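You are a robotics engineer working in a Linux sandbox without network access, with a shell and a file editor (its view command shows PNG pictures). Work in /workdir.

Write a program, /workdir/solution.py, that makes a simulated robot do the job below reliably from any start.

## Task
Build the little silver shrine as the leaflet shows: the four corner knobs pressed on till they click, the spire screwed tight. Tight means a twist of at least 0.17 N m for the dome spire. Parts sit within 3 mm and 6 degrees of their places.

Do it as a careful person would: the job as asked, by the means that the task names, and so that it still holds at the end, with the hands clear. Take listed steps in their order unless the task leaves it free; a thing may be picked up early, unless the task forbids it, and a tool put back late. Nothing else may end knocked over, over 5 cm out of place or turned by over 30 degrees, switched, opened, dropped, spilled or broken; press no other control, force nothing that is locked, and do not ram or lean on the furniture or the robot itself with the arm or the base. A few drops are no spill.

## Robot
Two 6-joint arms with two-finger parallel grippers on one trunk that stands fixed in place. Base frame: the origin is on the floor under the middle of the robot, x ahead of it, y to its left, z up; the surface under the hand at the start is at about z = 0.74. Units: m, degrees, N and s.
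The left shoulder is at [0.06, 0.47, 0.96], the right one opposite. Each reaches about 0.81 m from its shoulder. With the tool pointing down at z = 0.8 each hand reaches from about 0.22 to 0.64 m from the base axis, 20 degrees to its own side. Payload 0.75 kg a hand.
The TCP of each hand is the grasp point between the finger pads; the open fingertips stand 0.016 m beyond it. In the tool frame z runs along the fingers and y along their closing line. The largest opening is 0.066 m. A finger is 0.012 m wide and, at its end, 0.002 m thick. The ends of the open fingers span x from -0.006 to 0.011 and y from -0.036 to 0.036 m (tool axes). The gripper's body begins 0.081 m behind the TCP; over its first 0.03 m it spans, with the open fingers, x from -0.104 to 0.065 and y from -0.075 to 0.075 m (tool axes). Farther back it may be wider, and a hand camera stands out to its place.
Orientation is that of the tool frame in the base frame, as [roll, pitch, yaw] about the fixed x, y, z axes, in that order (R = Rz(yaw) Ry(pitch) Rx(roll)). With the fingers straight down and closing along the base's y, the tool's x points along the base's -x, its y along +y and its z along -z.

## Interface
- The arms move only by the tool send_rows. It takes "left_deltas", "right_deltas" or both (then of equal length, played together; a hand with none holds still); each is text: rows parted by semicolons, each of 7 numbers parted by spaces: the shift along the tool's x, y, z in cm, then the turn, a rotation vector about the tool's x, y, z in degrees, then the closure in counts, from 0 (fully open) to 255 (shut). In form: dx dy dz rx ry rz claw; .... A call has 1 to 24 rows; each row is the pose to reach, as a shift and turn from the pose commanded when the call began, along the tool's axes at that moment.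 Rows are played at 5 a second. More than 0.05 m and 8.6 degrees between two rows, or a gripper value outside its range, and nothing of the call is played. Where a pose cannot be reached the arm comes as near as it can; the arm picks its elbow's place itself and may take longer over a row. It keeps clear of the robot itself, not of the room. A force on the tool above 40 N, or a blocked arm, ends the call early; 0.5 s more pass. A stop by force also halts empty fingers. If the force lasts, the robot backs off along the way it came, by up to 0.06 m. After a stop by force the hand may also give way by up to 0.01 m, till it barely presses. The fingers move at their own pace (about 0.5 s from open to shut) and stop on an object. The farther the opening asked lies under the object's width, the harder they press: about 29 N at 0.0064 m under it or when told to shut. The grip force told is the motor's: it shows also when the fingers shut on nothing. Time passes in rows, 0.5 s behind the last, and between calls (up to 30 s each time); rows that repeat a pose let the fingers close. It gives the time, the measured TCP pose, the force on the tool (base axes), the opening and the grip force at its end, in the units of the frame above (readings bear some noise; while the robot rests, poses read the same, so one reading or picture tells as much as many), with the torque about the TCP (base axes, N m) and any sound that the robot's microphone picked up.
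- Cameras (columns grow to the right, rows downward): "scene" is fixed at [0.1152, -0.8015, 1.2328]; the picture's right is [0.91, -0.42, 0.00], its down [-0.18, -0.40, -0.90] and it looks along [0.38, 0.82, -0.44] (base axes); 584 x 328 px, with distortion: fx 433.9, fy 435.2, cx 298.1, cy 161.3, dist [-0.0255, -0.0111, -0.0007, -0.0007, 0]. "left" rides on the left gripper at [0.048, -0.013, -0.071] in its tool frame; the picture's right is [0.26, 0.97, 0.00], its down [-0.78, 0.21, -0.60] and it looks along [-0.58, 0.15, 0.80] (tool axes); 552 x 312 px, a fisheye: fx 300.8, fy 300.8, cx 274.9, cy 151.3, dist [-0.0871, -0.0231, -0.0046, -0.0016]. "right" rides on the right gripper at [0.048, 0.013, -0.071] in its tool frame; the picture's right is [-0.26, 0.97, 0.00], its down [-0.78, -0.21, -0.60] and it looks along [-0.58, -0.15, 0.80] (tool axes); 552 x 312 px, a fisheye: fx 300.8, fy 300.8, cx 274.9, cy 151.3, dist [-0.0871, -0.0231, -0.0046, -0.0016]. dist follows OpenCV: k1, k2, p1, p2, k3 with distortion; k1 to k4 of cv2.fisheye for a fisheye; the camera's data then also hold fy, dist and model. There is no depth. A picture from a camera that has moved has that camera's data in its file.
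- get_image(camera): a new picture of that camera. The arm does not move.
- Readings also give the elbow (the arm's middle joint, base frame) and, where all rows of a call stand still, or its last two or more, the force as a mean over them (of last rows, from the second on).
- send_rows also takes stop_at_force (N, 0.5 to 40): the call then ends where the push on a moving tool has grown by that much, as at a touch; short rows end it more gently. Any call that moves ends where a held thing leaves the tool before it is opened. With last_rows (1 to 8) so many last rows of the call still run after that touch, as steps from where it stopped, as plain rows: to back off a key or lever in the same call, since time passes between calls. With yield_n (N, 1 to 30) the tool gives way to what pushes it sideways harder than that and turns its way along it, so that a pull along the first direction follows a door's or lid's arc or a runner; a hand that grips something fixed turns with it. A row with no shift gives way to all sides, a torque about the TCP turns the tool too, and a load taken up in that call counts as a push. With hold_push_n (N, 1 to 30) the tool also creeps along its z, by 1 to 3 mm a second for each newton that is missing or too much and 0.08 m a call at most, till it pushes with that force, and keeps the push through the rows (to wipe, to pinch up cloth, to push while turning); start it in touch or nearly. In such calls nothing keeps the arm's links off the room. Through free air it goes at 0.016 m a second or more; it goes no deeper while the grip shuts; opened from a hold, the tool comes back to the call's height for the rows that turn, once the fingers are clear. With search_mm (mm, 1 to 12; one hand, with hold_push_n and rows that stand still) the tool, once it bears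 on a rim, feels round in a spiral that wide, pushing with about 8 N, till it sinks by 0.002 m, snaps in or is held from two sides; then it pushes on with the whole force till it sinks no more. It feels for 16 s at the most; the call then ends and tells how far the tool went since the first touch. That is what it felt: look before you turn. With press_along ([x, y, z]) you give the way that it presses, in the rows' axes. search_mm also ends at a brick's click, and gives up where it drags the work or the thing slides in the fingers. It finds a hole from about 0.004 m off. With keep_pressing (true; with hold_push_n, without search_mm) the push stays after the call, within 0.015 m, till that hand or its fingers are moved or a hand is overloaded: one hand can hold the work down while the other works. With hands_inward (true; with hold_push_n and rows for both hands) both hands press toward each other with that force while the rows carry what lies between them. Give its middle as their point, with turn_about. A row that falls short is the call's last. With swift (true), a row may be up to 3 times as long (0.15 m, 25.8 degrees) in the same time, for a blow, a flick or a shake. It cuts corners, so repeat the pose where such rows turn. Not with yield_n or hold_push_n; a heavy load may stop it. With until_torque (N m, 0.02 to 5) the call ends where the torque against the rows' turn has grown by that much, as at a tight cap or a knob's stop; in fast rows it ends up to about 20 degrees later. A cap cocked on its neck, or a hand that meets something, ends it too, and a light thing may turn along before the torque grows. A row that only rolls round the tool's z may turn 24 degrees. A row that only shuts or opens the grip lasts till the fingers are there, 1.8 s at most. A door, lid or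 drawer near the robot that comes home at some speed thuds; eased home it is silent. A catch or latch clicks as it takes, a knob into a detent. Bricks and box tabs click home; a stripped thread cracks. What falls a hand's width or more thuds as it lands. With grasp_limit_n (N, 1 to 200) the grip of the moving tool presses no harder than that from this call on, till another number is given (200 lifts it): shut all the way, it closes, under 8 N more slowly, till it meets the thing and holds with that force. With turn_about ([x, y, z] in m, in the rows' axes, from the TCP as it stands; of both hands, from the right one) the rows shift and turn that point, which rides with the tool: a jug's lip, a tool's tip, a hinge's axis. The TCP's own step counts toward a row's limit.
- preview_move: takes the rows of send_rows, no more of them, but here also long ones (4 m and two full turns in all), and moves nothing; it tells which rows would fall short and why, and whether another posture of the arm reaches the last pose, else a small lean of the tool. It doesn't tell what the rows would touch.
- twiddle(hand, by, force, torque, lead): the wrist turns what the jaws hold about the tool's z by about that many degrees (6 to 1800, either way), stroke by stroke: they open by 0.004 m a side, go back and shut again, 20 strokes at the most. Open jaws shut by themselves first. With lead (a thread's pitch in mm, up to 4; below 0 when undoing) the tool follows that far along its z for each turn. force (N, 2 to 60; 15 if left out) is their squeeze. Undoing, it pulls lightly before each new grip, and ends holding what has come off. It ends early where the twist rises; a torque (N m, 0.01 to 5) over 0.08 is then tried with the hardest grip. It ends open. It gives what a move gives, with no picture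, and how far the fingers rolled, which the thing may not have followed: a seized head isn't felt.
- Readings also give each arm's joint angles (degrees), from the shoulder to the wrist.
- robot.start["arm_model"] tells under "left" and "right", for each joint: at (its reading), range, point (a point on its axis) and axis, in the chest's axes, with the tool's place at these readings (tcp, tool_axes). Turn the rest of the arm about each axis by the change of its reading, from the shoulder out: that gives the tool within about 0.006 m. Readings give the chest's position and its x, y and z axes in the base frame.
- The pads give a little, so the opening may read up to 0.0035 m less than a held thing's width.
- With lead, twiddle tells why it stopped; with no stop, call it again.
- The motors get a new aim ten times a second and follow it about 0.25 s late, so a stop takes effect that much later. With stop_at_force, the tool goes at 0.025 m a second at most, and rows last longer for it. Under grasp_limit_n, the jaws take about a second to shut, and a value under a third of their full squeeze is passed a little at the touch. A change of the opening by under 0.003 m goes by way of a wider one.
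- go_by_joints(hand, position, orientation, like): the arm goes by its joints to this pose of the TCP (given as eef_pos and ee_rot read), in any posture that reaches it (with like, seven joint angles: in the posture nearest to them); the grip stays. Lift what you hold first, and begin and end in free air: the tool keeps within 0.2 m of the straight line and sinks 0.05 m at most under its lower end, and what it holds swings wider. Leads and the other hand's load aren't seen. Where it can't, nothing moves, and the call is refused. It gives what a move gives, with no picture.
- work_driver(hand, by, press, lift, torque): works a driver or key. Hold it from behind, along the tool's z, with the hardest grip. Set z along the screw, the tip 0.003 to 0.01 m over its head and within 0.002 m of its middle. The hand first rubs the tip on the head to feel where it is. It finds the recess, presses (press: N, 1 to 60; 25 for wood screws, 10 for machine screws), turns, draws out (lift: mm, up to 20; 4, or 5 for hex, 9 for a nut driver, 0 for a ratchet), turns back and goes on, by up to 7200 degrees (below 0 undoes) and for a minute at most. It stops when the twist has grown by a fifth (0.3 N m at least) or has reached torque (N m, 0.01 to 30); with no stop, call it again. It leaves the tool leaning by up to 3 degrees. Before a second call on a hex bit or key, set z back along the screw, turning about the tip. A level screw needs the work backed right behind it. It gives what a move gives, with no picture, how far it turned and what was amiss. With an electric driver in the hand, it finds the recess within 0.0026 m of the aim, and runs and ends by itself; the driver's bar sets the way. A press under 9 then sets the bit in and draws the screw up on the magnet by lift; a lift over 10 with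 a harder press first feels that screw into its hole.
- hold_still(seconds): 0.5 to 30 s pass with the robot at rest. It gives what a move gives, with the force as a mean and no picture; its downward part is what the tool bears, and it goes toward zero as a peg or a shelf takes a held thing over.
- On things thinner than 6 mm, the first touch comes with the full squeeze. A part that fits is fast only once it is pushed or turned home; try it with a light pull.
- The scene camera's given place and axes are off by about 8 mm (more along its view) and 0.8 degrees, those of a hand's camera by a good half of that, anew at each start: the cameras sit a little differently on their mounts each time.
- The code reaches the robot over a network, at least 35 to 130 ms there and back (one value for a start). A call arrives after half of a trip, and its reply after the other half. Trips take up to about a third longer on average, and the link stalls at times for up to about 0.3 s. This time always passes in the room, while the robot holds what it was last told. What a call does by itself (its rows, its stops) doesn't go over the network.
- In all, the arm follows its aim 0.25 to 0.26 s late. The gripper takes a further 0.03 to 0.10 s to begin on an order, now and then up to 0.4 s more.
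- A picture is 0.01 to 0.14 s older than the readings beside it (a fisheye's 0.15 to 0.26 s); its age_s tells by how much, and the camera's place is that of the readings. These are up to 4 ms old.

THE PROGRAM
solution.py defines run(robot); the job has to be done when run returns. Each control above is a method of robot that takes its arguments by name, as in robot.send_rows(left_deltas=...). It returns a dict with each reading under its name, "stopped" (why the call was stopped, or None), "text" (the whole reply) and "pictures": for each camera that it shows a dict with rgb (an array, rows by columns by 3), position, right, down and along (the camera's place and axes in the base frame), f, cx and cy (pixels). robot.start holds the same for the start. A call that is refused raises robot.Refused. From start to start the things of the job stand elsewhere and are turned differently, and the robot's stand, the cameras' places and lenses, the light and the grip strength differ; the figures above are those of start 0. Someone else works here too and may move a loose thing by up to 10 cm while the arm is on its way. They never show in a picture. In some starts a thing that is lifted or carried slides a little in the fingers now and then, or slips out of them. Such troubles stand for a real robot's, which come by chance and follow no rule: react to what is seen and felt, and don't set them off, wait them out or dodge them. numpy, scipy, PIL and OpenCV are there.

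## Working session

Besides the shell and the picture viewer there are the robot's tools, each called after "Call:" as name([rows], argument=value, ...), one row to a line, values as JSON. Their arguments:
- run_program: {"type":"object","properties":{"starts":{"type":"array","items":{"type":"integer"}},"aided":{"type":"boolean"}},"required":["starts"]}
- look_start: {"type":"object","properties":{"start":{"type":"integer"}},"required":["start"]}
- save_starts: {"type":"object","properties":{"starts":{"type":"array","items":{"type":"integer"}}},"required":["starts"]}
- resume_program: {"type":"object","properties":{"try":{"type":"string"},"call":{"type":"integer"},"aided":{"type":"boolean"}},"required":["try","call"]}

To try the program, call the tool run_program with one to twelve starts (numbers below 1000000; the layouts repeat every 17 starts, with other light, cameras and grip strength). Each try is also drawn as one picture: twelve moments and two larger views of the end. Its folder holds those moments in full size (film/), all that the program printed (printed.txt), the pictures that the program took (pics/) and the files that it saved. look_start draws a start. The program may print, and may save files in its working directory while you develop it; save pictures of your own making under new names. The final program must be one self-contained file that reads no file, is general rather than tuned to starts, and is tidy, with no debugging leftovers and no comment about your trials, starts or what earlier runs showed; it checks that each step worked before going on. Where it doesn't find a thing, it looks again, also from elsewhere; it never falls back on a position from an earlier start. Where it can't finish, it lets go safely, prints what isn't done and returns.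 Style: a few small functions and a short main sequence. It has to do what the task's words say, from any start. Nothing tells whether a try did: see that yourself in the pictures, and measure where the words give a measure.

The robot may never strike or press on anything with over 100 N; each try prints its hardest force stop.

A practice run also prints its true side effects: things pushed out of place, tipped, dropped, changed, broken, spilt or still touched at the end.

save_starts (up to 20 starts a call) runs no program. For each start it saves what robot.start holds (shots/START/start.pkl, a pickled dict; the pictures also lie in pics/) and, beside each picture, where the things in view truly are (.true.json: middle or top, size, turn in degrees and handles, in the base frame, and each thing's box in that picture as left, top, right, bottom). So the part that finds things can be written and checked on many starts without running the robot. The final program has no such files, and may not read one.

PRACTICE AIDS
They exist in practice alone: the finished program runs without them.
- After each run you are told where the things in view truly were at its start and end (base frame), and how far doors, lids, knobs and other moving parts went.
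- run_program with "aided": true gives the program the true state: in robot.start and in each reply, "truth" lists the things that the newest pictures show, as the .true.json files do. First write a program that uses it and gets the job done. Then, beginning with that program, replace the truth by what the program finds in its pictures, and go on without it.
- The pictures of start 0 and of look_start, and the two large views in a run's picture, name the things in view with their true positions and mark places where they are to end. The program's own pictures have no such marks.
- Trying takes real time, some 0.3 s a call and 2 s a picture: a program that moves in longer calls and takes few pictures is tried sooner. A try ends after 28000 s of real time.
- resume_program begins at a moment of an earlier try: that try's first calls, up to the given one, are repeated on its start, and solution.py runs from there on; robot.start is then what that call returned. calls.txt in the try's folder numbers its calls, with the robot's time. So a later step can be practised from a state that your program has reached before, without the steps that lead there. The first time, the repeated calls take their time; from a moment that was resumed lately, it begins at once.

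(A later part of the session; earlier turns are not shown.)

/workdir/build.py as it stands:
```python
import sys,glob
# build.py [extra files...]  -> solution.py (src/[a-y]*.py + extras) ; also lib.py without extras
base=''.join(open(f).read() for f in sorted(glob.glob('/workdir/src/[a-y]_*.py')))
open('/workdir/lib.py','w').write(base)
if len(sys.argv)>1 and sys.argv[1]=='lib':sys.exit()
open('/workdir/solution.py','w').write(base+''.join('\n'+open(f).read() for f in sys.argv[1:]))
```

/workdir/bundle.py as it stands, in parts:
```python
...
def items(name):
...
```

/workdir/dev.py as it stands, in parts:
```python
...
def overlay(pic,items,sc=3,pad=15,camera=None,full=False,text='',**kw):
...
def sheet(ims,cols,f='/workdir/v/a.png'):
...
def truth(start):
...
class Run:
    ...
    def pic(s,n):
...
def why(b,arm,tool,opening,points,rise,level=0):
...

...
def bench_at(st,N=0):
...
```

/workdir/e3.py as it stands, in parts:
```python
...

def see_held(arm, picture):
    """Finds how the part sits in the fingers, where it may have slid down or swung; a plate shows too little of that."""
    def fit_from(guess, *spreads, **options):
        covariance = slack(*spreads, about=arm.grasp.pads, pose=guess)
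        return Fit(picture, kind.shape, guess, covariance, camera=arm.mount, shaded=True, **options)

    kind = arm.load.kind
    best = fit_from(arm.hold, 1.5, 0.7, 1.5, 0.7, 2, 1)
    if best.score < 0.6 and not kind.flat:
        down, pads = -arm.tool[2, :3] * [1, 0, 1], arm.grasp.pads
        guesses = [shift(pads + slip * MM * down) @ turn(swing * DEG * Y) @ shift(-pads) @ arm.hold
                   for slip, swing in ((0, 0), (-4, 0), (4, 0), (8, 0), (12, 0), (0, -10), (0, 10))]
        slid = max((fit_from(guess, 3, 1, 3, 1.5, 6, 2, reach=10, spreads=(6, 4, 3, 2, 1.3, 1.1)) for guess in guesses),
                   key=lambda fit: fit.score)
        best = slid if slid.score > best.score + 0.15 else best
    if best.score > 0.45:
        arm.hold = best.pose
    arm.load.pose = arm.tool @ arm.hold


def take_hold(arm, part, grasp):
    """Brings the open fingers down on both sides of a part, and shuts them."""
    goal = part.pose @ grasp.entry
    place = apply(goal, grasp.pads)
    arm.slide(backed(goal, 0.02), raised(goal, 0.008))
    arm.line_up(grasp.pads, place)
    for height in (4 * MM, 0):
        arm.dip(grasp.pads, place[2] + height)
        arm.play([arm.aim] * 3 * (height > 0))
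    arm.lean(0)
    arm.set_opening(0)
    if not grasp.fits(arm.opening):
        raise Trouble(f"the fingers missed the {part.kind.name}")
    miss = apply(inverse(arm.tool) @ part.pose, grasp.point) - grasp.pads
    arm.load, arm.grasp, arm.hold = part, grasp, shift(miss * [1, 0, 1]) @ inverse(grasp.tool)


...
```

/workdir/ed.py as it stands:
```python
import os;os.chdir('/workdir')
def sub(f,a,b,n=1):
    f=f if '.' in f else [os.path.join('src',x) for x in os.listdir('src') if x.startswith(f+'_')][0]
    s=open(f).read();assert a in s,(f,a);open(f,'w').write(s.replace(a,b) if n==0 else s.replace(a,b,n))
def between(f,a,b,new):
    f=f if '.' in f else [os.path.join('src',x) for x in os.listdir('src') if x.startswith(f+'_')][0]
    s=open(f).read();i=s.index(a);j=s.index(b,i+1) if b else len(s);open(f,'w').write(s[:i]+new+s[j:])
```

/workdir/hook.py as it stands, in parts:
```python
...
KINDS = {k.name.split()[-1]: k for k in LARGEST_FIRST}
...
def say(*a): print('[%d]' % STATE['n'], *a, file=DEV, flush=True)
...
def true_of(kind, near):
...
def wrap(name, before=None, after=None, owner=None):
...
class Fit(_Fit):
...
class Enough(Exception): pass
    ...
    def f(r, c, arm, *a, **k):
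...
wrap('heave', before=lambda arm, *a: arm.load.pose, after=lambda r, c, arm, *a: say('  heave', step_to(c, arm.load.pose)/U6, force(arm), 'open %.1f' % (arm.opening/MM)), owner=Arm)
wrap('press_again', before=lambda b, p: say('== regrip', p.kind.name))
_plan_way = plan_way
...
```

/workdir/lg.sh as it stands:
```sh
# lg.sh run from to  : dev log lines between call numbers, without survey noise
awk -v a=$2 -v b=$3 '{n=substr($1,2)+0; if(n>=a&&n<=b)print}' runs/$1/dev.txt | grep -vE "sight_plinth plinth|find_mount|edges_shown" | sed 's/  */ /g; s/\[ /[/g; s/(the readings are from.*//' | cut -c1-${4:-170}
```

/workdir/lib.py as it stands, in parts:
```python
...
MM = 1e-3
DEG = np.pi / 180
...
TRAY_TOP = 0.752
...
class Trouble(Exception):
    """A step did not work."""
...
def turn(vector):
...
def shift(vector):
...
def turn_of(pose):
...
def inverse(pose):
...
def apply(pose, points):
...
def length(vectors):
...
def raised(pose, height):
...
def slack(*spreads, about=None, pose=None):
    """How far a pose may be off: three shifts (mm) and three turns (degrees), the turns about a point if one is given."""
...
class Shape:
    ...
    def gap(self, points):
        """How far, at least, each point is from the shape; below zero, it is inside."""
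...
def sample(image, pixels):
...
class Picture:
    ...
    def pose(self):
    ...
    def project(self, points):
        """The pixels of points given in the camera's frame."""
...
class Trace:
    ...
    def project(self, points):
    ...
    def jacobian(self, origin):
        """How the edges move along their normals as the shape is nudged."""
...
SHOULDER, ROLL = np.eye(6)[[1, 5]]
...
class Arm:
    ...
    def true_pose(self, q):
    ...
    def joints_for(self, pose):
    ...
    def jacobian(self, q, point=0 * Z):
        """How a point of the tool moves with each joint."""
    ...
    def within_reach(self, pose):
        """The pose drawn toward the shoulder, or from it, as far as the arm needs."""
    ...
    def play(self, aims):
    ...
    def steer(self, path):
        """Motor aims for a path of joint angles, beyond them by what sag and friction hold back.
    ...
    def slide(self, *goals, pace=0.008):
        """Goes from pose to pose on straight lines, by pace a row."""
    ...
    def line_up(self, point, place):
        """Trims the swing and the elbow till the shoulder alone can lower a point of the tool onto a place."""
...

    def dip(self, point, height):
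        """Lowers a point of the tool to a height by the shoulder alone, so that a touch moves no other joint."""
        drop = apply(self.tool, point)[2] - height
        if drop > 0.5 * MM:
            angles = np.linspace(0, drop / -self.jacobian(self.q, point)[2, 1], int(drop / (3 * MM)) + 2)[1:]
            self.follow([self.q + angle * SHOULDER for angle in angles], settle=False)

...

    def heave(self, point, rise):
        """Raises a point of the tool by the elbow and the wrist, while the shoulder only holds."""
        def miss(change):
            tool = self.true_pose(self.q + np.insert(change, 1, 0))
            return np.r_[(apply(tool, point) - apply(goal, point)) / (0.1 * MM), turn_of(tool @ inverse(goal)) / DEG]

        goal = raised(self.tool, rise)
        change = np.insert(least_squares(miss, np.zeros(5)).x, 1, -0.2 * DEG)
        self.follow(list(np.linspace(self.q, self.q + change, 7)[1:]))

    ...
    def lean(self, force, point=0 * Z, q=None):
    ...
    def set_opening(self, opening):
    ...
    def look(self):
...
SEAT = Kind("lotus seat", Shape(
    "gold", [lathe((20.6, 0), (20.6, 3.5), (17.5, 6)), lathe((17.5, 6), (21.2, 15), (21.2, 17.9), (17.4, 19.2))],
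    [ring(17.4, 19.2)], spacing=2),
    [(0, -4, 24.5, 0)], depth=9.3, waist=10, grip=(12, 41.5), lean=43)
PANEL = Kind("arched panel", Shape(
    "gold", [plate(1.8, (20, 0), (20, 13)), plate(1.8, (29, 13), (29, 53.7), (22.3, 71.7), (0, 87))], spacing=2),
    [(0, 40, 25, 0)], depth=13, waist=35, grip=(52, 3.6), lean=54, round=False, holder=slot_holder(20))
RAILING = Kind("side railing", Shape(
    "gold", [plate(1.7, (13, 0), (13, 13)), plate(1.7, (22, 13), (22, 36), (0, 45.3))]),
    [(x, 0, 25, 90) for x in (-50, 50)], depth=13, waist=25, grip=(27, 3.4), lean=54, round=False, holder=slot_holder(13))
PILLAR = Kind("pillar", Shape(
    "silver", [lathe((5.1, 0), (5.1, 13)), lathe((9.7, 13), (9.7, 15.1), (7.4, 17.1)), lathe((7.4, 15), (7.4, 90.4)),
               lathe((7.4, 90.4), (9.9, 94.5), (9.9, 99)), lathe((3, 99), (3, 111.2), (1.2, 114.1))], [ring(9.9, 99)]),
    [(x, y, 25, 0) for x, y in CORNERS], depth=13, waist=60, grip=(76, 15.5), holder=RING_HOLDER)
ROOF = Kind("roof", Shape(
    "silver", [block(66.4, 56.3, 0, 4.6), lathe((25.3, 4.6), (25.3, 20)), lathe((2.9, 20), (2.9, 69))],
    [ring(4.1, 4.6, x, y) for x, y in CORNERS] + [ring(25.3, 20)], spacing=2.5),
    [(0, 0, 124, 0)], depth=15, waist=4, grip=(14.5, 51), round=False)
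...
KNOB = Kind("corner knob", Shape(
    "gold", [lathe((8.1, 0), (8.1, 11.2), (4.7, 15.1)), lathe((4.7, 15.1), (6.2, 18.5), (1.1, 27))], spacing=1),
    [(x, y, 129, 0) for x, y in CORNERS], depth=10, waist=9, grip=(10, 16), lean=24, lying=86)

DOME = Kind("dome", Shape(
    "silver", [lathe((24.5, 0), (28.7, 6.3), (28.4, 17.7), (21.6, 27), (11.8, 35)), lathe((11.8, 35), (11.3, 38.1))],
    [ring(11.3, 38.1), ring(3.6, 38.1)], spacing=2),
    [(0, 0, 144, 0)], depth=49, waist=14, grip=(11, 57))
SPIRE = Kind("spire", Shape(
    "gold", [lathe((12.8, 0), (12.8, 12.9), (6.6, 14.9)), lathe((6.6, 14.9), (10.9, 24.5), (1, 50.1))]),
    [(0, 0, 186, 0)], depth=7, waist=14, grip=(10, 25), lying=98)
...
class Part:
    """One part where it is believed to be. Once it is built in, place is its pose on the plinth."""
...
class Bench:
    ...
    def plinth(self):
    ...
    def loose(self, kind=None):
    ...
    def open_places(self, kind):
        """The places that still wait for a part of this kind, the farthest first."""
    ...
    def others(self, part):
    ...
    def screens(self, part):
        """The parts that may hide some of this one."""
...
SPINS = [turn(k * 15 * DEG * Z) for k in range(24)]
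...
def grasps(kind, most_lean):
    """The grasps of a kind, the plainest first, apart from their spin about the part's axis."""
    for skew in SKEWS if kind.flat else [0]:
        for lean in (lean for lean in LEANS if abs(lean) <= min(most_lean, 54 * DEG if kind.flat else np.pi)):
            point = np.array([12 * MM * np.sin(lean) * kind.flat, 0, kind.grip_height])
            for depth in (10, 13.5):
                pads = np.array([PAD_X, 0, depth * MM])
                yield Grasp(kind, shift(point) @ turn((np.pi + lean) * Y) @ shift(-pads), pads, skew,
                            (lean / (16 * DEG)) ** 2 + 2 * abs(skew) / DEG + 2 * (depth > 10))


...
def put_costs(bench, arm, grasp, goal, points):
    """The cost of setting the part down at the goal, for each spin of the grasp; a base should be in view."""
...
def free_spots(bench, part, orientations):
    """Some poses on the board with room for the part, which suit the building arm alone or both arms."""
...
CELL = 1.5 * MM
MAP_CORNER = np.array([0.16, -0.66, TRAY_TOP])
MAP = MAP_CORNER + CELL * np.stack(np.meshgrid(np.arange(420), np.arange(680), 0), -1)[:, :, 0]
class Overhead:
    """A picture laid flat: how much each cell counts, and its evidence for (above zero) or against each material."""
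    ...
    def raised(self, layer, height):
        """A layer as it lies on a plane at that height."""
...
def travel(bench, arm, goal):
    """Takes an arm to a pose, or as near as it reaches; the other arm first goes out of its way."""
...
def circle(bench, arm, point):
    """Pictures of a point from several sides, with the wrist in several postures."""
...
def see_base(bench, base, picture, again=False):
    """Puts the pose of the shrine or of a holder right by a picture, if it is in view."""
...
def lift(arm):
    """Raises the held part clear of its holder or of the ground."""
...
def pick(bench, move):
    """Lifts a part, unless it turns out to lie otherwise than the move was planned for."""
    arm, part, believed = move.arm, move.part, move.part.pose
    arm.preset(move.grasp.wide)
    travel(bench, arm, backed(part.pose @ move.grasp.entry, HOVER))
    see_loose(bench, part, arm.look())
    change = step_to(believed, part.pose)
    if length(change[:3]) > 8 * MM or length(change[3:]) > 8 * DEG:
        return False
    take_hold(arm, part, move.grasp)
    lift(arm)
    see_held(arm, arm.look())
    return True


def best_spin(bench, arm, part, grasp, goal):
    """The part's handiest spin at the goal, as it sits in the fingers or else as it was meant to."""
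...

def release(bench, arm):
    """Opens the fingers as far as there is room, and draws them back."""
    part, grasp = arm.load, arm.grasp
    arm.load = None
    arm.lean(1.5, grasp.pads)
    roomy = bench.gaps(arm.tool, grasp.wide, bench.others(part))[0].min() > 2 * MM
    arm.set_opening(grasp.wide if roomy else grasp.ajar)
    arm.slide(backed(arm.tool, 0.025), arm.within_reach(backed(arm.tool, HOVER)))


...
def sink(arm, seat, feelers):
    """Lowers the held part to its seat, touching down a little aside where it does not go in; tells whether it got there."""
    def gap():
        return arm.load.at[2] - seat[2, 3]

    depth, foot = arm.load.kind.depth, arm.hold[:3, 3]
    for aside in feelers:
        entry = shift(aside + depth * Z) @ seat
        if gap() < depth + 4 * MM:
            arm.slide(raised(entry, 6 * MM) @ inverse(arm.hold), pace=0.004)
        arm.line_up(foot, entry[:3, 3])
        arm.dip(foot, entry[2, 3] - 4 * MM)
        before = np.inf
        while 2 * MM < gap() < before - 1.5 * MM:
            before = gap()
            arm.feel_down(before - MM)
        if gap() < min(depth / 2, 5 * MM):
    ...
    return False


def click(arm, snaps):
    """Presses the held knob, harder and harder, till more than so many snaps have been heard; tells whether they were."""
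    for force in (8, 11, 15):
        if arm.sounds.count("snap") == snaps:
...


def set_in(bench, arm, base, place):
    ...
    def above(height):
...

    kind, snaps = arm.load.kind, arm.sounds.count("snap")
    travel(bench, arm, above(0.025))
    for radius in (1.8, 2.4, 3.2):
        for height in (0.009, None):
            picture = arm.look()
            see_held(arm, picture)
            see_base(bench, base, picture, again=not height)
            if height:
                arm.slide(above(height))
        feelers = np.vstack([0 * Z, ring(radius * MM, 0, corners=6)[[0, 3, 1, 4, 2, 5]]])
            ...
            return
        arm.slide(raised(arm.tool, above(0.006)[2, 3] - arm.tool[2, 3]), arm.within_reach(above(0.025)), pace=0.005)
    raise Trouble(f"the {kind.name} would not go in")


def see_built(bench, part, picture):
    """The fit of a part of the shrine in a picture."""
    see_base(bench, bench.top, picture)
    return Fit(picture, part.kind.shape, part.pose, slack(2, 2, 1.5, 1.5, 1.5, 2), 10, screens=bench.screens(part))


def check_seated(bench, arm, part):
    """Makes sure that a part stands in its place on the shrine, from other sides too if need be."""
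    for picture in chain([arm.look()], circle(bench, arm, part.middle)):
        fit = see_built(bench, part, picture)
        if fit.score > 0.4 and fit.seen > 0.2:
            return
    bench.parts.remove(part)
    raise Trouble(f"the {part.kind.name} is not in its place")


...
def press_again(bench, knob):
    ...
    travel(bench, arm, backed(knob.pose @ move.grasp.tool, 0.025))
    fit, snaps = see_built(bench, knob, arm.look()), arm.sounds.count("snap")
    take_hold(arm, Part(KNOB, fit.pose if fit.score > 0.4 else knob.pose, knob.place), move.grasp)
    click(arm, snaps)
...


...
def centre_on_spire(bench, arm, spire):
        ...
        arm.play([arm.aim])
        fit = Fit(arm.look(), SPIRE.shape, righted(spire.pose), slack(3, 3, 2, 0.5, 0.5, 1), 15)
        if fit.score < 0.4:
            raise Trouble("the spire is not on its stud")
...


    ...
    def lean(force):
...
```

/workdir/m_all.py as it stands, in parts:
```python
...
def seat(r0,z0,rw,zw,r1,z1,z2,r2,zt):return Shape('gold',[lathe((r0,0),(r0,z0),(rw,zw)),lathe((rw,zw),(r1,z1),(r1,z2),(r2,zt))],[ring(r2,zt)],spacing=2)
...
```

```bash
cd /workdir; export OMP_NUM_THREADS=1; cat > e4.py <<'EOF'
from ed import *
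between('d','    def dip(','    def heave','''    def descend(self, path, point, give):
        """Lowers a point of the tool through joint angles, one by one, till it stays behind by more than give."""
        for q, aim in zip(path, self.steer(path)):
            self.play([aim, aim])
            if apply(self.tool, point)[2] > apply(self.true_pose(q), point)[2] + give:
                return

    def dip(self, point, height):
        """Lowers a point of the tool to a height by the shoulder alone, so that a touch moves no other joint."""
        drop = apply(self.tool, point)[2] - height
        if drop > 0.5 * MM:
            angles = np.linspace(0, drop / -self.jacobian(self.q, point)[2, 1], int(drop / (3.5 * MM)) + 2)[1:]
            self.descend([self.q + angle * SHOULDER for angle in angles], point, 3.5 * MM)

    def feel_down(self, drop):
        """Lowers the tool straight, in short steps, till something holds it back."""
        steps = np.linspace(0, drop, int(drop / (3.5 * MM)) + 2)[1:]
        self.descend([self.joints_for(raised(self.tool, -step)) for step in steps], 0 * Z, 2.3 * MM)

''')
sub('e','depth=10, waist=9, grip=(10, 16)','depth=10, waist=9, grip=(11, 16)')
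sub('h','for depth in (10, 13.5):','for depth in (13.5,) if kind is KNOB and abs(lean) <= kind.lean else (10, 13.5):')
between('k','def see_held','def take_hold','''def see_held(arm, picture):
    """Finds how the part sits in the fingers, where it may have slid or swung; gives the share of its edges found."""
    def fit_from(guess, *spreads, **options):
        covariance = slack(*spreads, about=pads, pose=guess)
        return Fit(picture, kind.shape, guess, covariance, camera=arm.mount, shaded=True, **options)

    def shifted_fits():
        if kind.flat:
            return [fit_from(arm.hold @ shift(aside * MM * X), 1.5, 0.7, 1.5, 0.7, 0.7, 1) for aside in range(-10, 11, 2)]
        down = -arm.tool[2, :3] * [1, 0, 1]
        return [fit_from(shift(pads + slip * MM * down) @ turn(swing * DEG * Y) @ shift(-pads) @ arm.hold,
                         3, 1, 3, 1.5, 6, 2, reach=10, spreads=(6, 4, 3, 2, 1.3, 1.1))
                for slip, swing in ((0, 0), (-4, 0), (4, 0), (8, 0), (12, 0), (0, -10), (0, 10))]

    kind, pads = arm.load.kind, arm.grasp.pads
    best = fit_from(arm.hold, 1.5, 0.7, 1.5, 0.7, 2, 1)
    if best.score < (0.7 if kind.flat else 0.6):
        shifted = max(shifted_fits(), key=lambda fit: fit.score)
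        best = shifted if shifted.score > best.score + 0.15 else best
    if best.score > 0.42:
        arm.hold = best.pose
    arm.load.pose = arm.tool @ arm.hold
    return best.score


''')
sub('k','''    see_held(arm, arm.look())
    return True
''','''    if see_held(arm, arm.look()) < 0.5 and part.kind.flat:
        stand(bench, arm)
    return True
''')
sub('k','def release(bench, arm):','''def stand(bench, arm):
    """Rests the held plate's tab on the board and eases the grip for a moment, which sets it upright in the fingers."""
    part, grasp, points = arm.load, arm.grasp, bench.others(arm.load)
    goal = min(map(Goal, free_spots(bench, part, SPINS[:12:2])), default=None,
               key=lambda goal: put_costs(bench, arm, grasp, goal, points).min())
    if goal is None:
        raise Trouble("there is no free spot on the board")
    tool = goal.pose @ best_spin(bench, arm, part, grasp, goal) @ inverse(arm.hold)
    travel(bench, arm, raised(tool, 0.035))
    arm.slide(raised(tool, 0.016))
    arm.dip(arm.hold[:3, 3], TRAY_TOP - 8 * MM)
    arm.lean(0)
    level = part.pose @ turn(np.arctan2(*part.pose[2, [0, 2]]) * Y)
    arm.set_opening(part.kind.width + 4 * MM)
    arm.dip(grasp.pads, TRAY_TOP + part.kind.grip_height)
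    arm.lean(0)
    arm.set_opening(0)
    foot = apply(inverse(arm.tool), level[:3, 3] * [1, 1, 0] + TRAY_TOP * Z) * [1, 0, 1]
    arm.hold = shift(foot) @ turn(turn_of(inverse(arm.tool) @ level @ inverse(arm.hold)) * Y) @ shift(-arm.hold[:3, 3]) @ arm.hold
    lift(arm)
    see_held(arm, arm.look())


def release(bench, arm):''')
sub('k','arm.lean(1.5, grasp.pads)\n    roomy','arm.lean(0 if part.kind is KNOB else 1.5, grasp.pads)\n    roomy')
between('k','    depth, foot = arm.load.kind.depth','def click(','''    kind = arm.load.kind
    for aside in feelers:
        entry, foot = shift(aside + kind.depth * Z) @ seat, arm.hold[:3, 3]
        if gap() < kind.depth + 4 * MM:
            arm.slide(raised(entry, 6 * MM) @ inverse(arm.hold), pace=0.004)
        arm.line_up(foot, entry[:3, 3])
        arm.dip(foot, entry[2, 3] - 4 * MM)
        before = np.inf
        while 2 * MM < gap() < before - 5 * MM:
            before = gap()
            arm.feel_down(before - MM)
        if gap() < min(kind.depth / 2, (3.5 if kind is ROOF else 5) * MM):
            arm.lean(5, foot)
            return length(arm.load.at - seat[:3, 3]) < 7 * MM
        if gap() > kind.depth + 2 * MM:
            arm.load.pose = raised(arm.load.pose, kind.depth - gap())
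            arm.hold = inverse(arm.tool) @ arm.load.pose
    return False


''')
sub('k','''touching down a little aside where it does not go in; tells whether it got there."""''','''touching down a little aside where it does not go in; tells whether it got there.

    A part that touches down too early has slid in the fingers.
    """''')
sub('k','for force in (8, 11, 15):','for force in (8, 12):')
sub('k','''    travel(bench, arm, above(0.025))
    for radius in (1.8, 2.4, 3.2):
        for height in (0.009, None):
            picture = arm.look()
            see_held(arm, picture)
''','''    for radius in (1.8, 2.4, 3.2):
        travel(bench, arm, above(0.025))
        for height in (0.009, None):
            picture = arm.look()
            if not kind.flat:
                see_held(arm, picture)
''')
sub('k','''arm.within_reach(above(0.025)), pace=0.005)
''','''arm.within_reach(above(0.025)), pace=0.005)
        if kind.flat:
            stand(bench, arm)
''')
sub('k','slack(2, 2, 1.5, 1.5, 1.5, 2), 10, screens=bench.screens(part))','slack(2, 2, 1.5, 1.5, 1.5, 2), 10, screens=bench.screens(part),\n               shaded=True)')
sub('k','''slack(3, 3, 2, 0.5, 0.5, 1), 15)
        if fit.score < 0.4:''','''slack(3, 3, 2, 0.5, 0.5, 1), 15, shaded=True)
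        if fit.score < 0.4:''')
sub('hook.py',"wrap('press_again'","wrap('stand', before=lambda b, a: (STATE.pop('seat', 0), say('== stand')), after=lambda r, c, b, a: say('  stood', apply(a.load.pose, (a.load.kind.low + a.load.kind.high)/2).round(3).tolist(), np.arccos(a.load.pose[2,2])/DEG, true_of(a.load.kind, a.load.at)))\nwrap('press_again'")
EOF
python3 e4.py; python3 build.py lib
cat > b7.py <<'EOF'
# see_built / centre_on_spire scores, shaded against strict
from dev import *
S={}
for d in sorted(glob.glob('runs/016_*')):
    R=Run(d[5:]);st=None
    for l in R.L:
        if l['call']=='tag' and 'state' in l:st=l['state']
        if l['call']=='tag' and l['name']=='fit' and l['who'] in('see_built','centre_on_spire'):
            k=KINDS[l['kind'].split()[-1]];p=R.pic(l['pic']);b=bench_at(st);part=Part(k,l['guess'])
            T=[t for t in R.P[l['pic']]['reply'].get('truth',[]) if t['name'].endswith(l['kind'].split()[-1])]
            c=apply(l['guess'],(k.low+k.high)/2);t=min(T,key=lambda t:length(c-np.array(t['centre']))) if T else None
            ok=t and length((c-t['centre'])[:2])<.012 and abs(c[2]-t['centre'][2])<.006 and t['tilt']<10
            sc=b.screens(part);f=[Fit(p,k.shape,g,slack(2,2,1.5,1.5,1.5,2),10,screens=sc,shaded=s) for g in (l['guess'],) for s in(False,True)]
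            S.setdefault((k.name,l['who'][:4],bool(ok)),[]).append((f[0].score,f[1].score,f[1].seen))
for k,v in sorted(S.items()):v=np.array(v);v=v[v[:,2]>.2];print(k,len(v),*((np.percentile(v[:,0],[0,10,50,100]),np.percentile(v[:,1],[0,10,50,100])) if len(v) else ()))
EOF
python3 b7.py
```

```text
('arched panel', 'see_', False) 5 [0.   0.   0.   0.48] [0.29 0.31 0.54 0.74]
('arched panel', 'see_', True) 8 [0.41 0.42 0.49 0.55] [0.79 0.8  0.86 0.92]
('corner knob', 'see_', True) 63 [0.   0.3  0.74 0.99] [0.54 0.83 0.94 1.  ]
('dome', 'see_', True) 10 [0.22 0.25 0.39 0.6 ] [0.22 0.25 0.39 0.6 ]
('lotus seat', 'see_', True) 10 [0.58 0.67 0.77 0.9 ] [0.68 0.79 0.85 0.91]
('pillar', 'see_', True) 41 [0.23 0.36 0.58 0.8 ] [0.23 0.38 0.59 0.81]
('roof', 'see_', True) 9 [0.6  0.62 0.79 0.87] [0.6  0.62 0.79 0.88]
('side railing', 'see_', False) 1 [0.62 0.62 0.62 0.62] [0.77 0.77 0.77 0.77]
('side railing', 'see_', True) 20 [0.25 0.43 0.59 0.84] [0.73 0.77 0.86 0.95]
('spire', 'cent', True) 10 [0.29 0.3  0.6  0.7 ] [0.65 0.74 0.8  0.87]
('spire', 'see_', True) 4 [0.53 0.56 0.62 0.98] [0.8  0.8  0.84 0.99]
```

```bash
cd /workdir; export OMP_NUM_THREADS=1; cat > b8.py <<'EOF'
# null scores: parts that are not there yet, in the check pictures
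from dev import *
S={}
for d in sorted(glob.glob('runs/016_*')):
    R=Run(d[5:]);st=None
    for l in R.L:
        if l['call']=='tag' and 'state' in l:st=l['state']
        if l['call']=='tag' and l['name']=='fit' and l['who']=='see_built':
            k=KINDS[l['kind'].split()[-1]];p=R.pic(l['pic']);b=bench_at(st)
            pl=min(k.places,key=lambda q:length((b.plinth.pose@q)[:3,3]-l['guess'][:3,3]));b.parts.append(Part(k,b.plinth.pose@pl,pl))
            for k2 in {SEAT:[PANEL,RAILING,PILLAR],PANEL:[RAILING,PILLAR],RAILING:[PILLAR],PILLAR:[PILLAR,ROOF],ROOF:[KNOB,DOME],KNOB:[DOME,KNOB],DOME:[SPIRE]}.get(k,[]):
                for q in b.open_places(k2)[:2]:
                    part=Part(k2,b.plinth.pose@q);f=Fit(p,k2.shape,part.pose,slack(2,2,1.5,1.5,1.5,2),10,screens=b.screens(part),shaded=True)
                    if f.seen>.2:S.setdefault(k2.name,[]).append(f.score)
for k,v in S.items():print(k,len(v),np.percentile(v,[50,75,90,100]))
EOF
python3 b8.py
```

```text
arched panel 9 [0.17 0.18 0.24 0.27]
side railing 27 [0.26 0.4  0.47 0.68]
pillar 92 [0.13 0.21 0.27 0.45]
roof 41 [0.23 0.25 0.29 0.35]
corner knob 49 [0.32 0.4  0.46 0.56]
dome 64 [0.16 0.22 0.26 0.34]
spire 10 [0.25 0.3  0.33 0.37]
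```

```bash
cd /workdir; export OMP_NUM_THREADS=1; python3 - <<'EOF'
from ed import *
sub('k','''    """The fit of a part of the shrine in a picture."""
    see_base(bench, bench.top, picture)
    return Fit(picture, part.kind.shape, part.pose, slack(2, 2, 1.5, 1.5, 1.5, 2), 10, screens=bench.screens(part),
               shaded=True)
''','''    """The pose at which a picture shows a part of the shrine, if it does."""
    see_base(bench, bench.top, picture)
    fit = Fit(picture, part.kind.shape, part.pose, slack(2, 2, 1.5, 1.5, 1.5, 2), 10, screens=bench.screens(part), shaded=True)
    return fit.pose if fit.score > (0.6 if part.kind.shape.colour == "gold" else 0.35) and fit.seen > 0.2 else None
''')
sub('k','''    for picture in chain([arm.look()], circle(bench, arm, part.middle)):
        fit = see_built(bench, part, picture)
        if fit.score > 0.4 and fit.seen > 0.2:
            return
    bench.parts.remove(part)
    raise Trouble(f"the {part.kind.name} is not in its place")
''','''    if all(see_built(bench, part, picture) is None for picture in chain([arm.look()], circle(bench, arm, part.middle))):
        bench.parts.remove(part)
        raise Trouble(f"the {part.kind.name} is not in its place")
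''')
sub('k','''    fit, snaps = see_built(bench, knob, arm.look()), arm.sounds.count("snap")
    take_hold(arm, Part(KNOB, fit.pose if fit.score > 0.4 else knob.pose, knob.place), move.grasp)''','''    seen, snaps = see_built(bench, knob, arm.look()), arm.sounds.count("snap")
    take_hold(arm, Part(KNOB, knob.pose if seen is None else seen, knob.place), move.grasp)''')
sub('k','if fit.score < 0.4:\n            raise Trouble("the spire is not','if fit.score < 0.5:\n            raise Trouble("the spire is not')
EOF
python3 build.py lib
for s in 4 5 7 14; do echo "--- $s"; grep -E "== corner knob|corner knob \[.*tilt [5-9][0-9]|!! in|STOCK" runs/016_start$s/dev.txt | sed 's/  */ /g; s/corner //' | cut -c1-130; done
```

```text
--- 4
[53] STOCK t=107 cpu 51 16 board [ 262. -513. 574. 117.] easel [ 0.01 650.45]
[53] knob [0.369, -0.535, 0.749] tilt 86 yaw -80 
[134] !! in set_in Trouble('the arched panel would not go in')
[200] STOCK t=358 cpu 45 16 board [ 260.5 -514.5 572.5 115.5] easel [ 0.02 651.26]
[200] knob [0.368, -0.532, 0.749] tilt 86 yaw -80 
[249] !! in check_seated Trouble('the arched panel is not in its place')
[336] STOCK t=654 cpu 147 15 board [ 260.5 -514.5 575.5 117. ] easel [ 0.03 653.49]
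[336] knob [0.371, -0.535, 0.749] tilt 86 yaw -80 
[336] !! in next_move Trouble('no arched panel was found within reach')
--- 5
[55] STOCK t=114 cpu 53 16 board [ 257.5 -468. 574. 166.5] easel [ 0.2 673.69]
[350] == knob right onto roof from [ 266. -320. 752.] to [ 440. -135. 882.] cost 8.6 skew 0 lean 0/0 t=612 cpu 5
[381] == knob right onto roof from [ 326. -483. 740.] to [ 440. -209. 882.] cost 9.5 skew 0 lean 8/8 t=670 cpu 4
[413] == knob right onto roof from [ 265. -236. 752.] to [ 345. -137. 881.] cost 9.1 skew 0 lean 8/8 t=722 cpu 3
[470] !! in set_in Trouble('the knob would not go in')
[520] STOCK t=901 cpu 11 16 board [ 257.5 -466.5 574. 168. ] easel [ 0.19 672.83]
[520] knob [0.308, -0.438, 0.761] tilt 86 yaw 100 
[520] == knob right onto roof from [ 587. -351. 740.] to [ 347. -137. 883.] cost 13.7 skew 0 lean 16/16 t=901 cpu 2
[524] !! in see_loose Trouble('the knob is not where it was')
[567] STOCK t=997 cpu 12 16 board [ 259. -468. 574. 168.] easel [ 0.2 676.78]
[567] knob [0.593, -0.349, 0.749] tilt 86 yaw 20 
[567] knob [0.309, -0.44, 0.761] tilt 86 yaw 100 
[567] == knob right down from [ 312. -453. 760.] to [ 352. -445. 752.] cost 23.6 skew 0 lean 43/43 t=997 cpu 33
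[593] == knob right onto roof from [ 352. -443. 752.] to [ 347. -137. 883.] cost 5.8 skew 0 lean 0/0 t=1074 cpu 2
[595] == knob right onto roof from [ 352. -445. 752.] to [ 347. -137. 883.] cost 5.8 skew 0 lean 0/0 t=1080 cpu 2
[621] !! in next_move Trouble('no knob was found within reach')
--- 7
[54] STOCK t=102 cpu 47 16 board [ 307. -520.5 620.5 114. ] easel [ -0.09 649.34]
[54] knob [0.285, -0.413, 0.749] tilt 86 yaw 180 
[337] == knob right onto roof from [ 501. -375. 752.] to [ 408. -182. 882.] cost 6.1 skew 0 lean 0/0 t=574 cpu 5
[367] == knob right onto roof from [ 508. -442. 752.] to [ 423. -256. 882.] cost 5.8 skew 0 lean 0/0 t=623 cpu 3
[396] == knob right onto roof from [ 469. -538. 740.] to [ 317. -201. 883.] cost 6.7 skew 0 lean 0/0 t=672 cpu 2
[424] == knob right down from [ 298. -412. 748.] to [370. -67. 760.] cost 1095.5 skew 0 lean 76/18 t=713 cpu 19
[445] == knob right down from [369. -68. 760.] to [370. -67. 752.] cost 18.5 skew 0 lean 31/55 t=767 cpu 20
[447] == knob right down from [373. -67. 759.] to [370. -67. 752.] cost 18.7 skew 0 lean 31/54 t=791 cpu 19
[449] !! in see_loose Trouble('the knob is not where it was')
[492] STOCK t=885 cpu 9 16 board [ 307. -519. 620.5 115.5] easel [ -0.08 652.86]
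[492] knob [0.357, -0.064, 0.761] tilt 86 yaw 180 
[492] == knob right down from [370. -64. 760.] to [370. -66. 752.] cost 18.5 skew 0 lean 31/55 t=885 cpu 20
[496] == knob right down from [373. -68. 759.] to [370. -66. 752.] cost 18.6 skew 0 lean 31/54 t=922 cpu 18
[498] !! in see_loose Trouble('the knob is not where it was')
[541] STOCK t=1018 cpu 11 16 board [ 307. -520.5 622. 117. ] easel [ -0.08 654.02]
[541] knob [0.354, -0.064, 0.761] tilt 86 yaw 180 
[541] == knob right down from [367. -64. 760.] to [370. -67. 752.] cost 18.5 skew 0 lean 31/55 t=1018 cpu 22
[545] == knob right down from [372. -67. 760.] to [370. -67. 752.] cost 18.4 skew 0 lean 31/54 t=1060 cpu 18
[547] !! in see_loose Trouble('the knob is not where it was')
--- 14
[53] STOCK t=111 cpu 52 16 board [ 307. -519. 622. 117.] easel [ -0.16 654.98]
[53] knob [0.653, -0.346, 0.749] tilt 86 yaw -60 
[320] == knob right onto roof from [ 325. -405. 752.] to [ 517. -125. 882.] cost 7.1 skew 0 lean 8/8 t=556 cpu 3
[354] == knob right onto roof from [ 478. -360. 752.] to [ 537. -218. 882.] cost 5.7 skew 0 lean 0/0 t=614 cpu 3
[385] == knob right onto roof from [ 289. -432. 740.] to [ 444. -142. 882.] cost 6.8 skew 0 lean 0/0 t=668 cpu 2
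[451] == knob right down from [ 646. -334. 748.] to [330. 14. 760.] cost 1113.5 skew 0 lean 76/18 t=758 cpu 18
[453] == knob right down from [ 641. -337. 747.] to [330. 14. 760.] cost 1131.9 skew 0 lean 90/4 t=782 cpu 21
[478] == knob right down from [328. 11. 760.] to [ 330. -456. 752.] cost 22.0 skew 0 lean 31/55 t=852 cpu 25
[479] !! in pick Trouble('the right arm was stopped: out of reach')
[523] STOCK t=958 cpu 11 16 board [ 308.5 -519. 622. 117. ] easel [ -0.16 657.68]
[523] knob [0.44, 0.199, 0.749] tilt 86 yaw 140 
[566] == knob left down from [450. 191. 748.] to [372. -16. 760.] cost 1099.7 skew 0 lean 76/18 t=1045 cpu 16
[569] == knob left down from [455. 184. 748.] to [372. -16. 760.] cost 1101.5 skew 0 lean 76/18 t=1069 cpu 20
[581] !! in take_hold Trouble('the fingers missed the knob')
[625] STOCK t=1186 cpu 10 16 board [ 307. -519. 623.5 117. ] easel [ -0.13 662.43]
[625] knob [0.313, 0.013, 0.761] tilt 86 yaw 180 
[625] == knob right down from [326. 13. 760.] to [ 330. -456. 752.] cost 22.5 skew 0 lean 31/55 t=1186 cpu 24
[628] !! in pick Trouble('the right arm was stopped: out of reach')
```

```bash
cd /workdir; export OMP_NUM_THREADS=1; python3 - <<'EOF'
from dev import *
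for N in range(17):
    T=truth(N);o=[(t['name'].split()[-1],t['centre'],t['yaw'],t['tilt']) for t in T if t['tilt']>4]
    if o:print(N,o)
EOF
cat l2.py
```

```text
1 [('spire', [0.328, 0.165, 0.75], -167.0, 98)]
2 [('spire', [0.439, 0.221, 0.75], 144.0, 99), ('dome', [0.328, 0.182, 0.767], 1.0, 25)]
3 [('dome', [0.295, 0.092, 0.768], 85.0, 29)]
4 [('knob', [0.364, -0.539, 0.748], -180.0, 86)]
5 [('knob', [0.592, -0.349, 0.748], 110.0, 86), ('seat', [0.582, -0.179, 0.759], 178.0, 35), ('roof', [0.344, 0.192, 0.784], -52.0, 7)]
7 [('knob', [0.285, -0.411, 0.748], -93.0, 86), ('roof', [0.395, 0.147, 0.784], -41.0, 6)]
13 [('dome', [0.347, 0.195, 0.765], 174.0, 16)]
14 [('knob', [0.652, -0.344, 0.747], -4.0, 104), ('spire', [0.452, 0.191, 0.75], 33.0, 98)]
16 [('seat', [0.298, -0.344, 0.759], 2.0, 37)]
from dev import *
import sys
for N,yaw0 in ((4,-90),(5,0),(7,180),(14,0)):
  for dy in (-40,0,40,180):
    b=true_bench(N,KNOB);k=[p for p in b.loose(KNOB) if p.pose[2,2]<.5][0];c=apply(k.pose,.0135*Z)
    for p,pl in zip([p for p in b.loose(KNOB) if p is not k],KNOB.places):p.place=pl;p.pose=b.plinth.pose@pl
    k.pose=b.dropped(KNOB,shift(c)@turn((yaw0+dy)*DEG*Z)@turn(86*DEG*Y)@shift(-.0135*Z));pts=b.others(k);arm=b.builder
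    best=[]
    for g in grasps(KNOB,np.pi):
        cs=[g.cost+pose_cost(b,arm,k.pose@S@g.entry,g.wide,pts,.025) for S in SPINS]
        if min(cs)<np.inf:best.append((round(min(cs),1),round(np.arccos(-g.tool[2,2])/DEG),g.pads[2]/MM))
    t0=time.time();m=plan_relay(b,k)
    print(N,yaw0+dy,(k.at/MM).round(),'effort %.0f'%effort(b,k,pts),sorted(best)[:3],None if m is None else (round(m.cost),(m.goal.pose[:3,3]/MM).round(),m.goal.pose[2,2].round(1)),'%.0fs'%(time.time()-t0),flush=True)
```

```bash
cd /workdir; export OMP_NUM_THREADS=1; bash lg.sh 016_start7 424 449 150 | grep -vE "fit_from corner knob 0\.[0-3]" | head -40; bash lg.sh 016_start7 449 449 130 | head -12; bash lg.sh 016_start14 523 523 120 | grep -v built; cat fv.py
```

```text
[424] see_base roof 0.60 0.59 [0.17 0.93 0.02 0.03 0.43 0.08]
[424] see_built corner knob 0.79 0.63 [-0.24 -0.16 -0.4 0.12 -0.22 0.09]
[424] seated [0.317, -0.202, 0.896] TRUE [0.315, -0.199, 0.895] y19.0 t0 TRUE [0.371, -0.235, 0.771] y12.0 t0
[424] == corner knob right down from [298. -412. 748.] to [370. -67. 760.] cost 1095.5 skew 0 lean 76/18 t=713 cpu 19
[426] fit_from corner knob 0.52 1.00 [1.03 -1.06 -0.34 0.08 -0.34 -1.08]
[426] fit_from corner knob 0.52 1.00 [1.03 -1.06 -0.34 0.08 -0.34 -1.08]
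[426] fit_from corner knob 0.53 1.00 [2.04 -4.11 -0.76 -0.02 0.38 -19.62]
[426] loose [0.286, -0.414, 0.748] TRUE [0.285, -0.411, 0.748] y-93.0 t86
[434] shut 14.6 [3.99 1.42 1.99 -0.52 0.3 0.95] [-0.8 -1.3 0. ]
[436] lifted [5.76 1.79 26.1 -0.39 -0.38 1. ]
[437] fit_from corner knob 0.75 0.63 [3.02 -0.15 -0.22 0.01 -0.51 0.05]
[437] held at [7.94 -0.15 14.43] open 14.6
[439] fit_from corner knob 0.81 0.63 [-0.12 -0.06 0.1 0.01 -0.08 0.06]
[439] held at [7.82 -0.2 14.55] open 14.6
[445] == corner knob right down from [369. -68. 760.] to [370. -67. 752.] cost 18.5 skew 0 lean 31/55 t=767 cpu 20
[447] fit_from corner knob 0.57 1.00 [2.18 1.09 -0.11 0.03 1.08 -5.12]
[447] fit_from corner knob 0.66 1.00 [3.79 3.45 -0.58 0.2 1.12 11. ]
[447] fit_from corner knob 0.55 1.00 [2.2 1.13 -0.1 0.02 0.88 -4.84]
[447] loose [0.359, -0.065, 0.761] TRUE [0.355, -0.063, 0.76] y-94.0 t86
[447] == corner knob right down from [373. -67. 759.] to [370. -67. 752.] cost 18.7 skew 0 lean 31/54 t=791 cpu 19
[449] !! in see_loose Trouble('the corner knob is not where it was')
[449] LET GO
[449] fit_from corner knob 0.37 1.00 [3.09 -2.92 -0.64 0.1 0.73 -6.7 ]
[449] fit_from corner knob 0.20 1.00 [3.03 -3.27 0.38 -0.01 0.02 1.94]
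[449] fit_from corner knob 0.33 1.00 [3.64 -1.28 -1.1 0.38 0.94 4.15]
[449] fit_from corner knob 0.28 1.00 [2.19 -1.45 0.44 -0.05 0.23 -3.72]
[449] fit_from corner knob 0.17 1.00 [4.4 0.21 1.3 -0.11 0.25 -3.16]
[449] !! in see_loose Trouble('the corner knob is not where it was')
[449] LET GO
[523] STOCK t=958 cpu 11 16 board [308.5 -519. 622. 117. ] easel [-0.16 657.68]
[523] right [-0.25 0.46 -0.02 0.11 -0.29 -0.21] [-0.11 -0.47 4.53] [-2.08 -3.75 3.34 -0.23 -0.07 -0.02]
[523] left [0.57 0.13 -0.22 -1.96 0.44 -1. ] [0.1 0.47 3.91] [2.91 -2.24 -5.37 -0.14 -0.42 0.22]
[523] dome [0.354, 0.154, 0.759] tilt 0 yaw 0 
[523] spire [0.452, 0.19, 0.751] tilt 98 yaw -40 
[523] corner knob [0.44, 0.199, 0.749] tilt 86 yaw 140 
[523] == regrip corner knob
# fv.py cols scale run:pic[:k,k..]  overlays fits of that picture (k = index; g = guess of first; default best)
import sys
from dev import *
ims=[];RR={}
SH={k.name:k for k in LARGEST_FIRST+[RING_HOLDER,PANEL.holder]}
for a in sys.argv[3:]:
    r,n,*ks=a.split(':');n=int(n);R=RR.setdefault(r,None) or Run(r);RR[r]=R
    F=[l for l in R.L if l['call']=='tag' and l['name']=='fit' and l['pic']==n];p=R.pic(n)
    for k in (ks[0].split(',') if ks else ['b']):
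        f=max((l for l in F if l['kind']==F[0]['kind']),key=lambda l:l['score']) if k=='b' else F[0] if k in'gn' else F[int(k)]
        T=f['guess'] if k=='g' else f['pose'];held=length(T[:3,3])<.2
        im=overlay(p,[(SH[f['kind']].shape,T)],sc=int(sys.argv[2]),pad=35,camera=p.arm.mount if held else None,text='%s %s %.2f'%(a[4:],k,f['score']))
        if k=='n':im=overlay(p,[],sc=1,full=True)
        ims.append(im)
sheet(ims,int(sys.argv[1]))
```

```bash
cd /workdir; export OMP_NUM_THREADS=1; python3 fv.py 5 3 016_start7:426:b 016_start7:447:0,b 016_start7:449:g,b 016_start7:498:g,b 016_start5:524:b 016_start14:453:b 016_start5:443:b; python3 - <<'EOF'
from dev import *
R=Run('016_start7');a=cv2.imread('v/a.png');sheet([overlay(R.pic(n),[],sc=1,full=True) for n in (426,447,449)],3,'v/b.png');b=cv2.imread('v/b.png')
w=max(a.shape[1],b.shape[1]);cv2.imwrite('v/a.png',np.vstack([np.pad(x,((0,0),(0,w-x.shape[1]),(0,0))) for x in (a,b)]))
EOF
```

```text
(no output)
```

View /workdir/v/a.png

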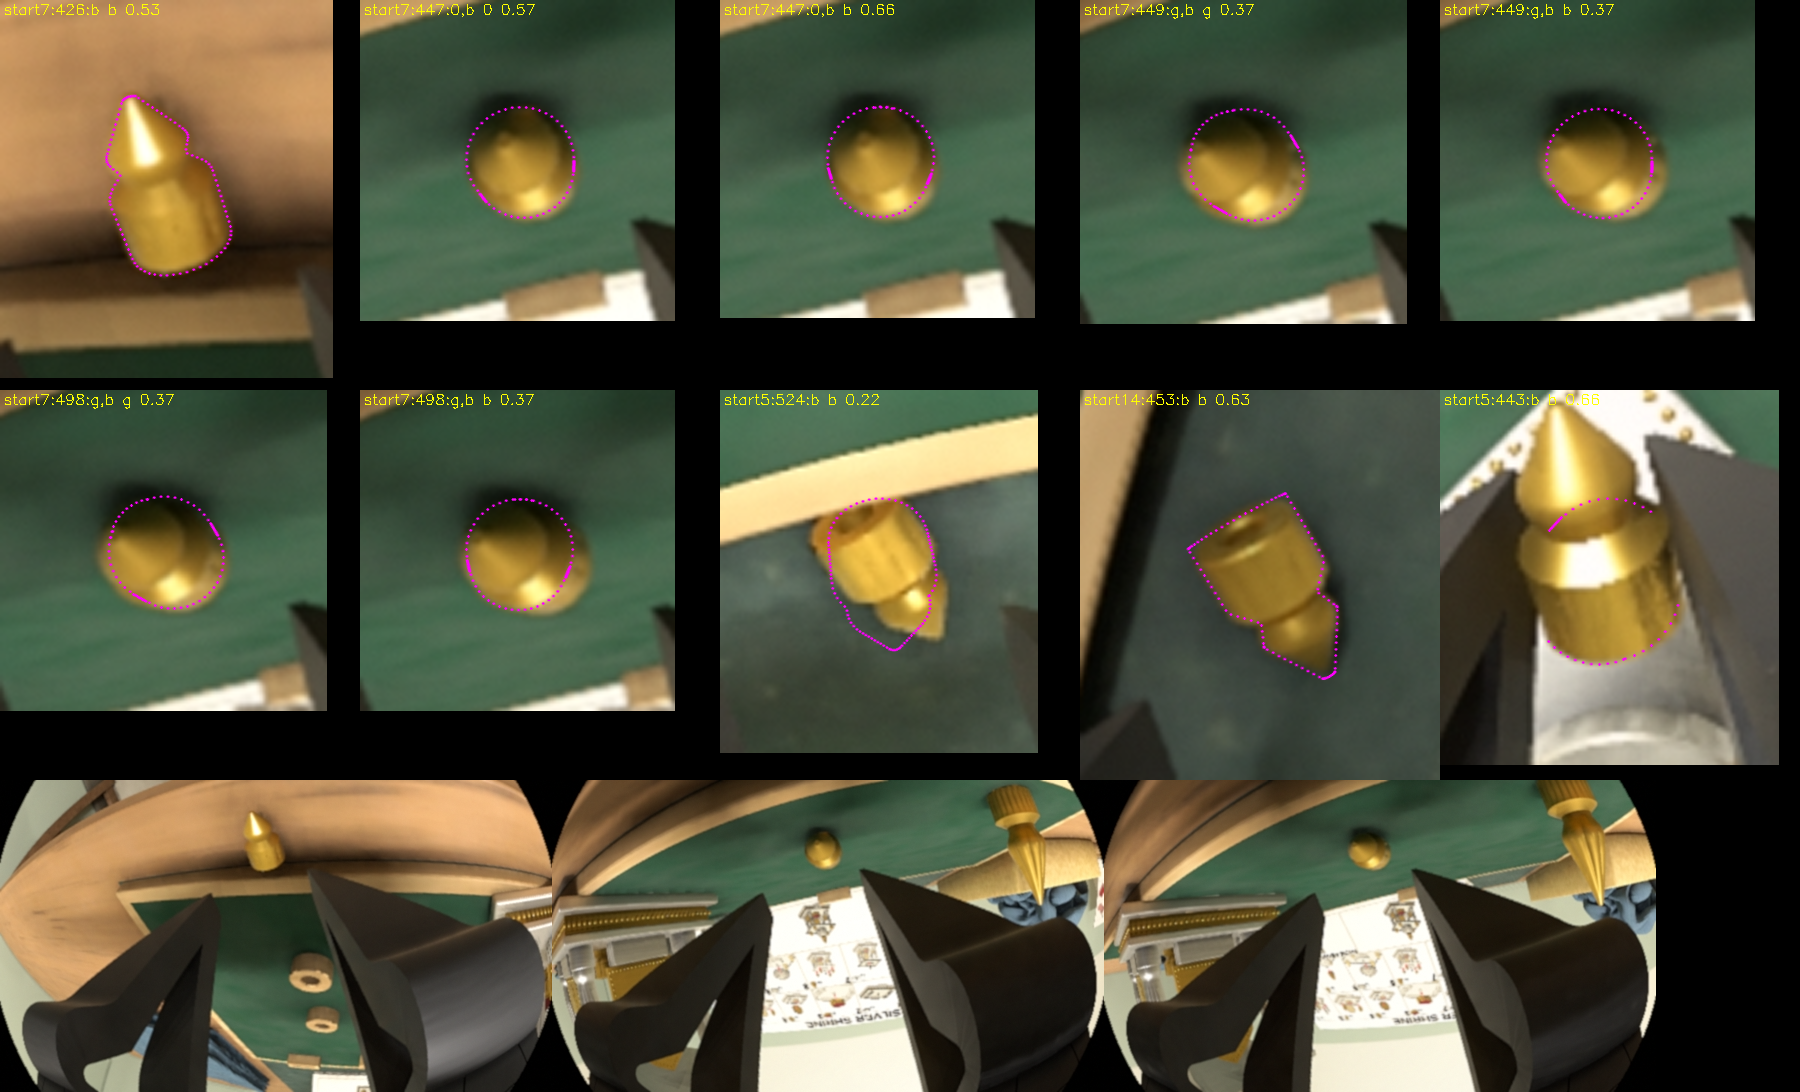

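```bash
cd /workdir; export OMP_NUM_THREADS=1; cat > l3.py <<'EOF'
from dev import *
ims=[]
for s in (5,14,7):
    R=Run('016_start%d'%s);P=[R.pic(n) for n in sorted(R.P) if n<=55];V=[Overhead(p) for p in P]
    W=sum(v.weight for v in V)[...,None]+1e-3
    rgb=sum(sample(v.picture.rgb,v.picture.project(apply(inverse(v.picture.pose),MAP)))*v.weight[...,None]**3 for v in V)/(sum(v.weight**3 for v in V)[...,None]+1e-9)
    im=np.ascontiguousarray(rgb[...,::-1].clip(0,255).astype(np.uint8));st=[l for l in R.L if l['call']=='tag' and 'state' in l][1]['state']
    e=st['easel'];f=lambda y:tuple(((np.array([np.polyval(e,y),y])-MAP_CORNER[:2])/CELL).astype(int).tolist())
    cv2.line(im,f(-.6),f(.3),(0,0,255),1);ims.append(im[::-1,::-1].transpose(1,0,2))
sheet(ims,2)
R=Run('016_start5');st=[l for l in R.L if l['call']=='tag' and 'state' in l and l['n']<=621][-1]['state'];b=bench_at(st,5);k=[p for p in b.loose(KNOB)][0];print(k.at,k.pose[:3,2]);pts=b.others(k)
for g in grasps(KNOB,np.pi):
    if abs(g.tool[2,2])<.5:
        for S in SPINS:
            T=k.pose@S@g.entry
            if T[2,2]<-.965:print(g.pads[2]/MM,why(b,b.builder,T,g.wide,pts,.025))
EOF
python3 l3.py | sort -u | head -20; python3 q3.py 016_start14 479 479 1 | cut -c1-150; python3 - <<'EOF'
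import pickle,numpy as np
s=pickle.load(open('/workdir/shots/0/start.pkl','rb'));print(s['arm_model']['right']['range'])
EOF
```

```text
10.0 tilt 10 room -7 -7 -7 gap -42.2(easel -42 robot 324) h 1.9 cost inf
10.0 tilt 10 room 4 7 5 gap -68.7(easel -69 robot 354) h 2.1 cost inf
10.0 tilt 4 room -5 -5 -5 gap -19.5(easel -19 robot 296) h 2.5 cost inf
10.0 tilt 4 room 17 20 20 gap -33.0(easel -33 robot 335) h 2.4 cost inf
13.5 tilt 10 room -7 -7 -7 gap -41.0(easel -41 robot 325) h 5.3 cost inf
13.5 tilt 10 room 4 7 5 gap -67.5(easel -68 robot 355) h 5.6 cost inf
13.5 tilt 4 room -5 -5 -5 gap -17.5(easel -18 robot 296) h 6.0 cost inf
13.5 tilt 4 room 18 20 21 gap -31.0(easel -31 robot 335) h 5.9 cost inf
[ 0.58 -0.35  0.75] [0.94 0.34 0.07]
        aim 60.5 47.2 53.7 3.2 78.6 59.6
        aim 60.5 45.3 52.5 3.1 80.9 59.8
        aim 63.0 44.6 56.5 -3.6 79.0 65.8
        aim 65.4 43.9 59.7 -10.3 77.6 71.7
        aim 67.8 43.2 62.9 -17.0 76.1 77.7
        aim 70.2 42.5 66.1 -23.7 74.7 83.7
        aim 72.6 41.8 69.3 -30.4 73.3 89.7
        aim 75.0 41.1 72.5 -37.1 71.9 95.6
        aim 77.4 40.4 75.6 -43.8 70.4 101.6
        aim 79.8 39.7 78.8 -50.5 69.0 107.6
        aim 82.2 39.0 82.0 -57.2 67.6 113.5
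        aim 84.6 38.3 85.2 -63.8 66.1 119.5
479 18 q 84.2 43.4 84.4 -64.4 65.0 121.6 | lag -0.4 -3.5 0.5 2.1 1.4 -4.2 | 274.9 14.4 838.9 | F -1.2 -3.3 4.3 w32.0  
[[-175.0, 175.0], [-104.0, 70.0], [0.0, 0.0], [2.0, 178.0], [-175.0, 175.0], [-105.0, 126.0], [-175.0, 175.0]]
```

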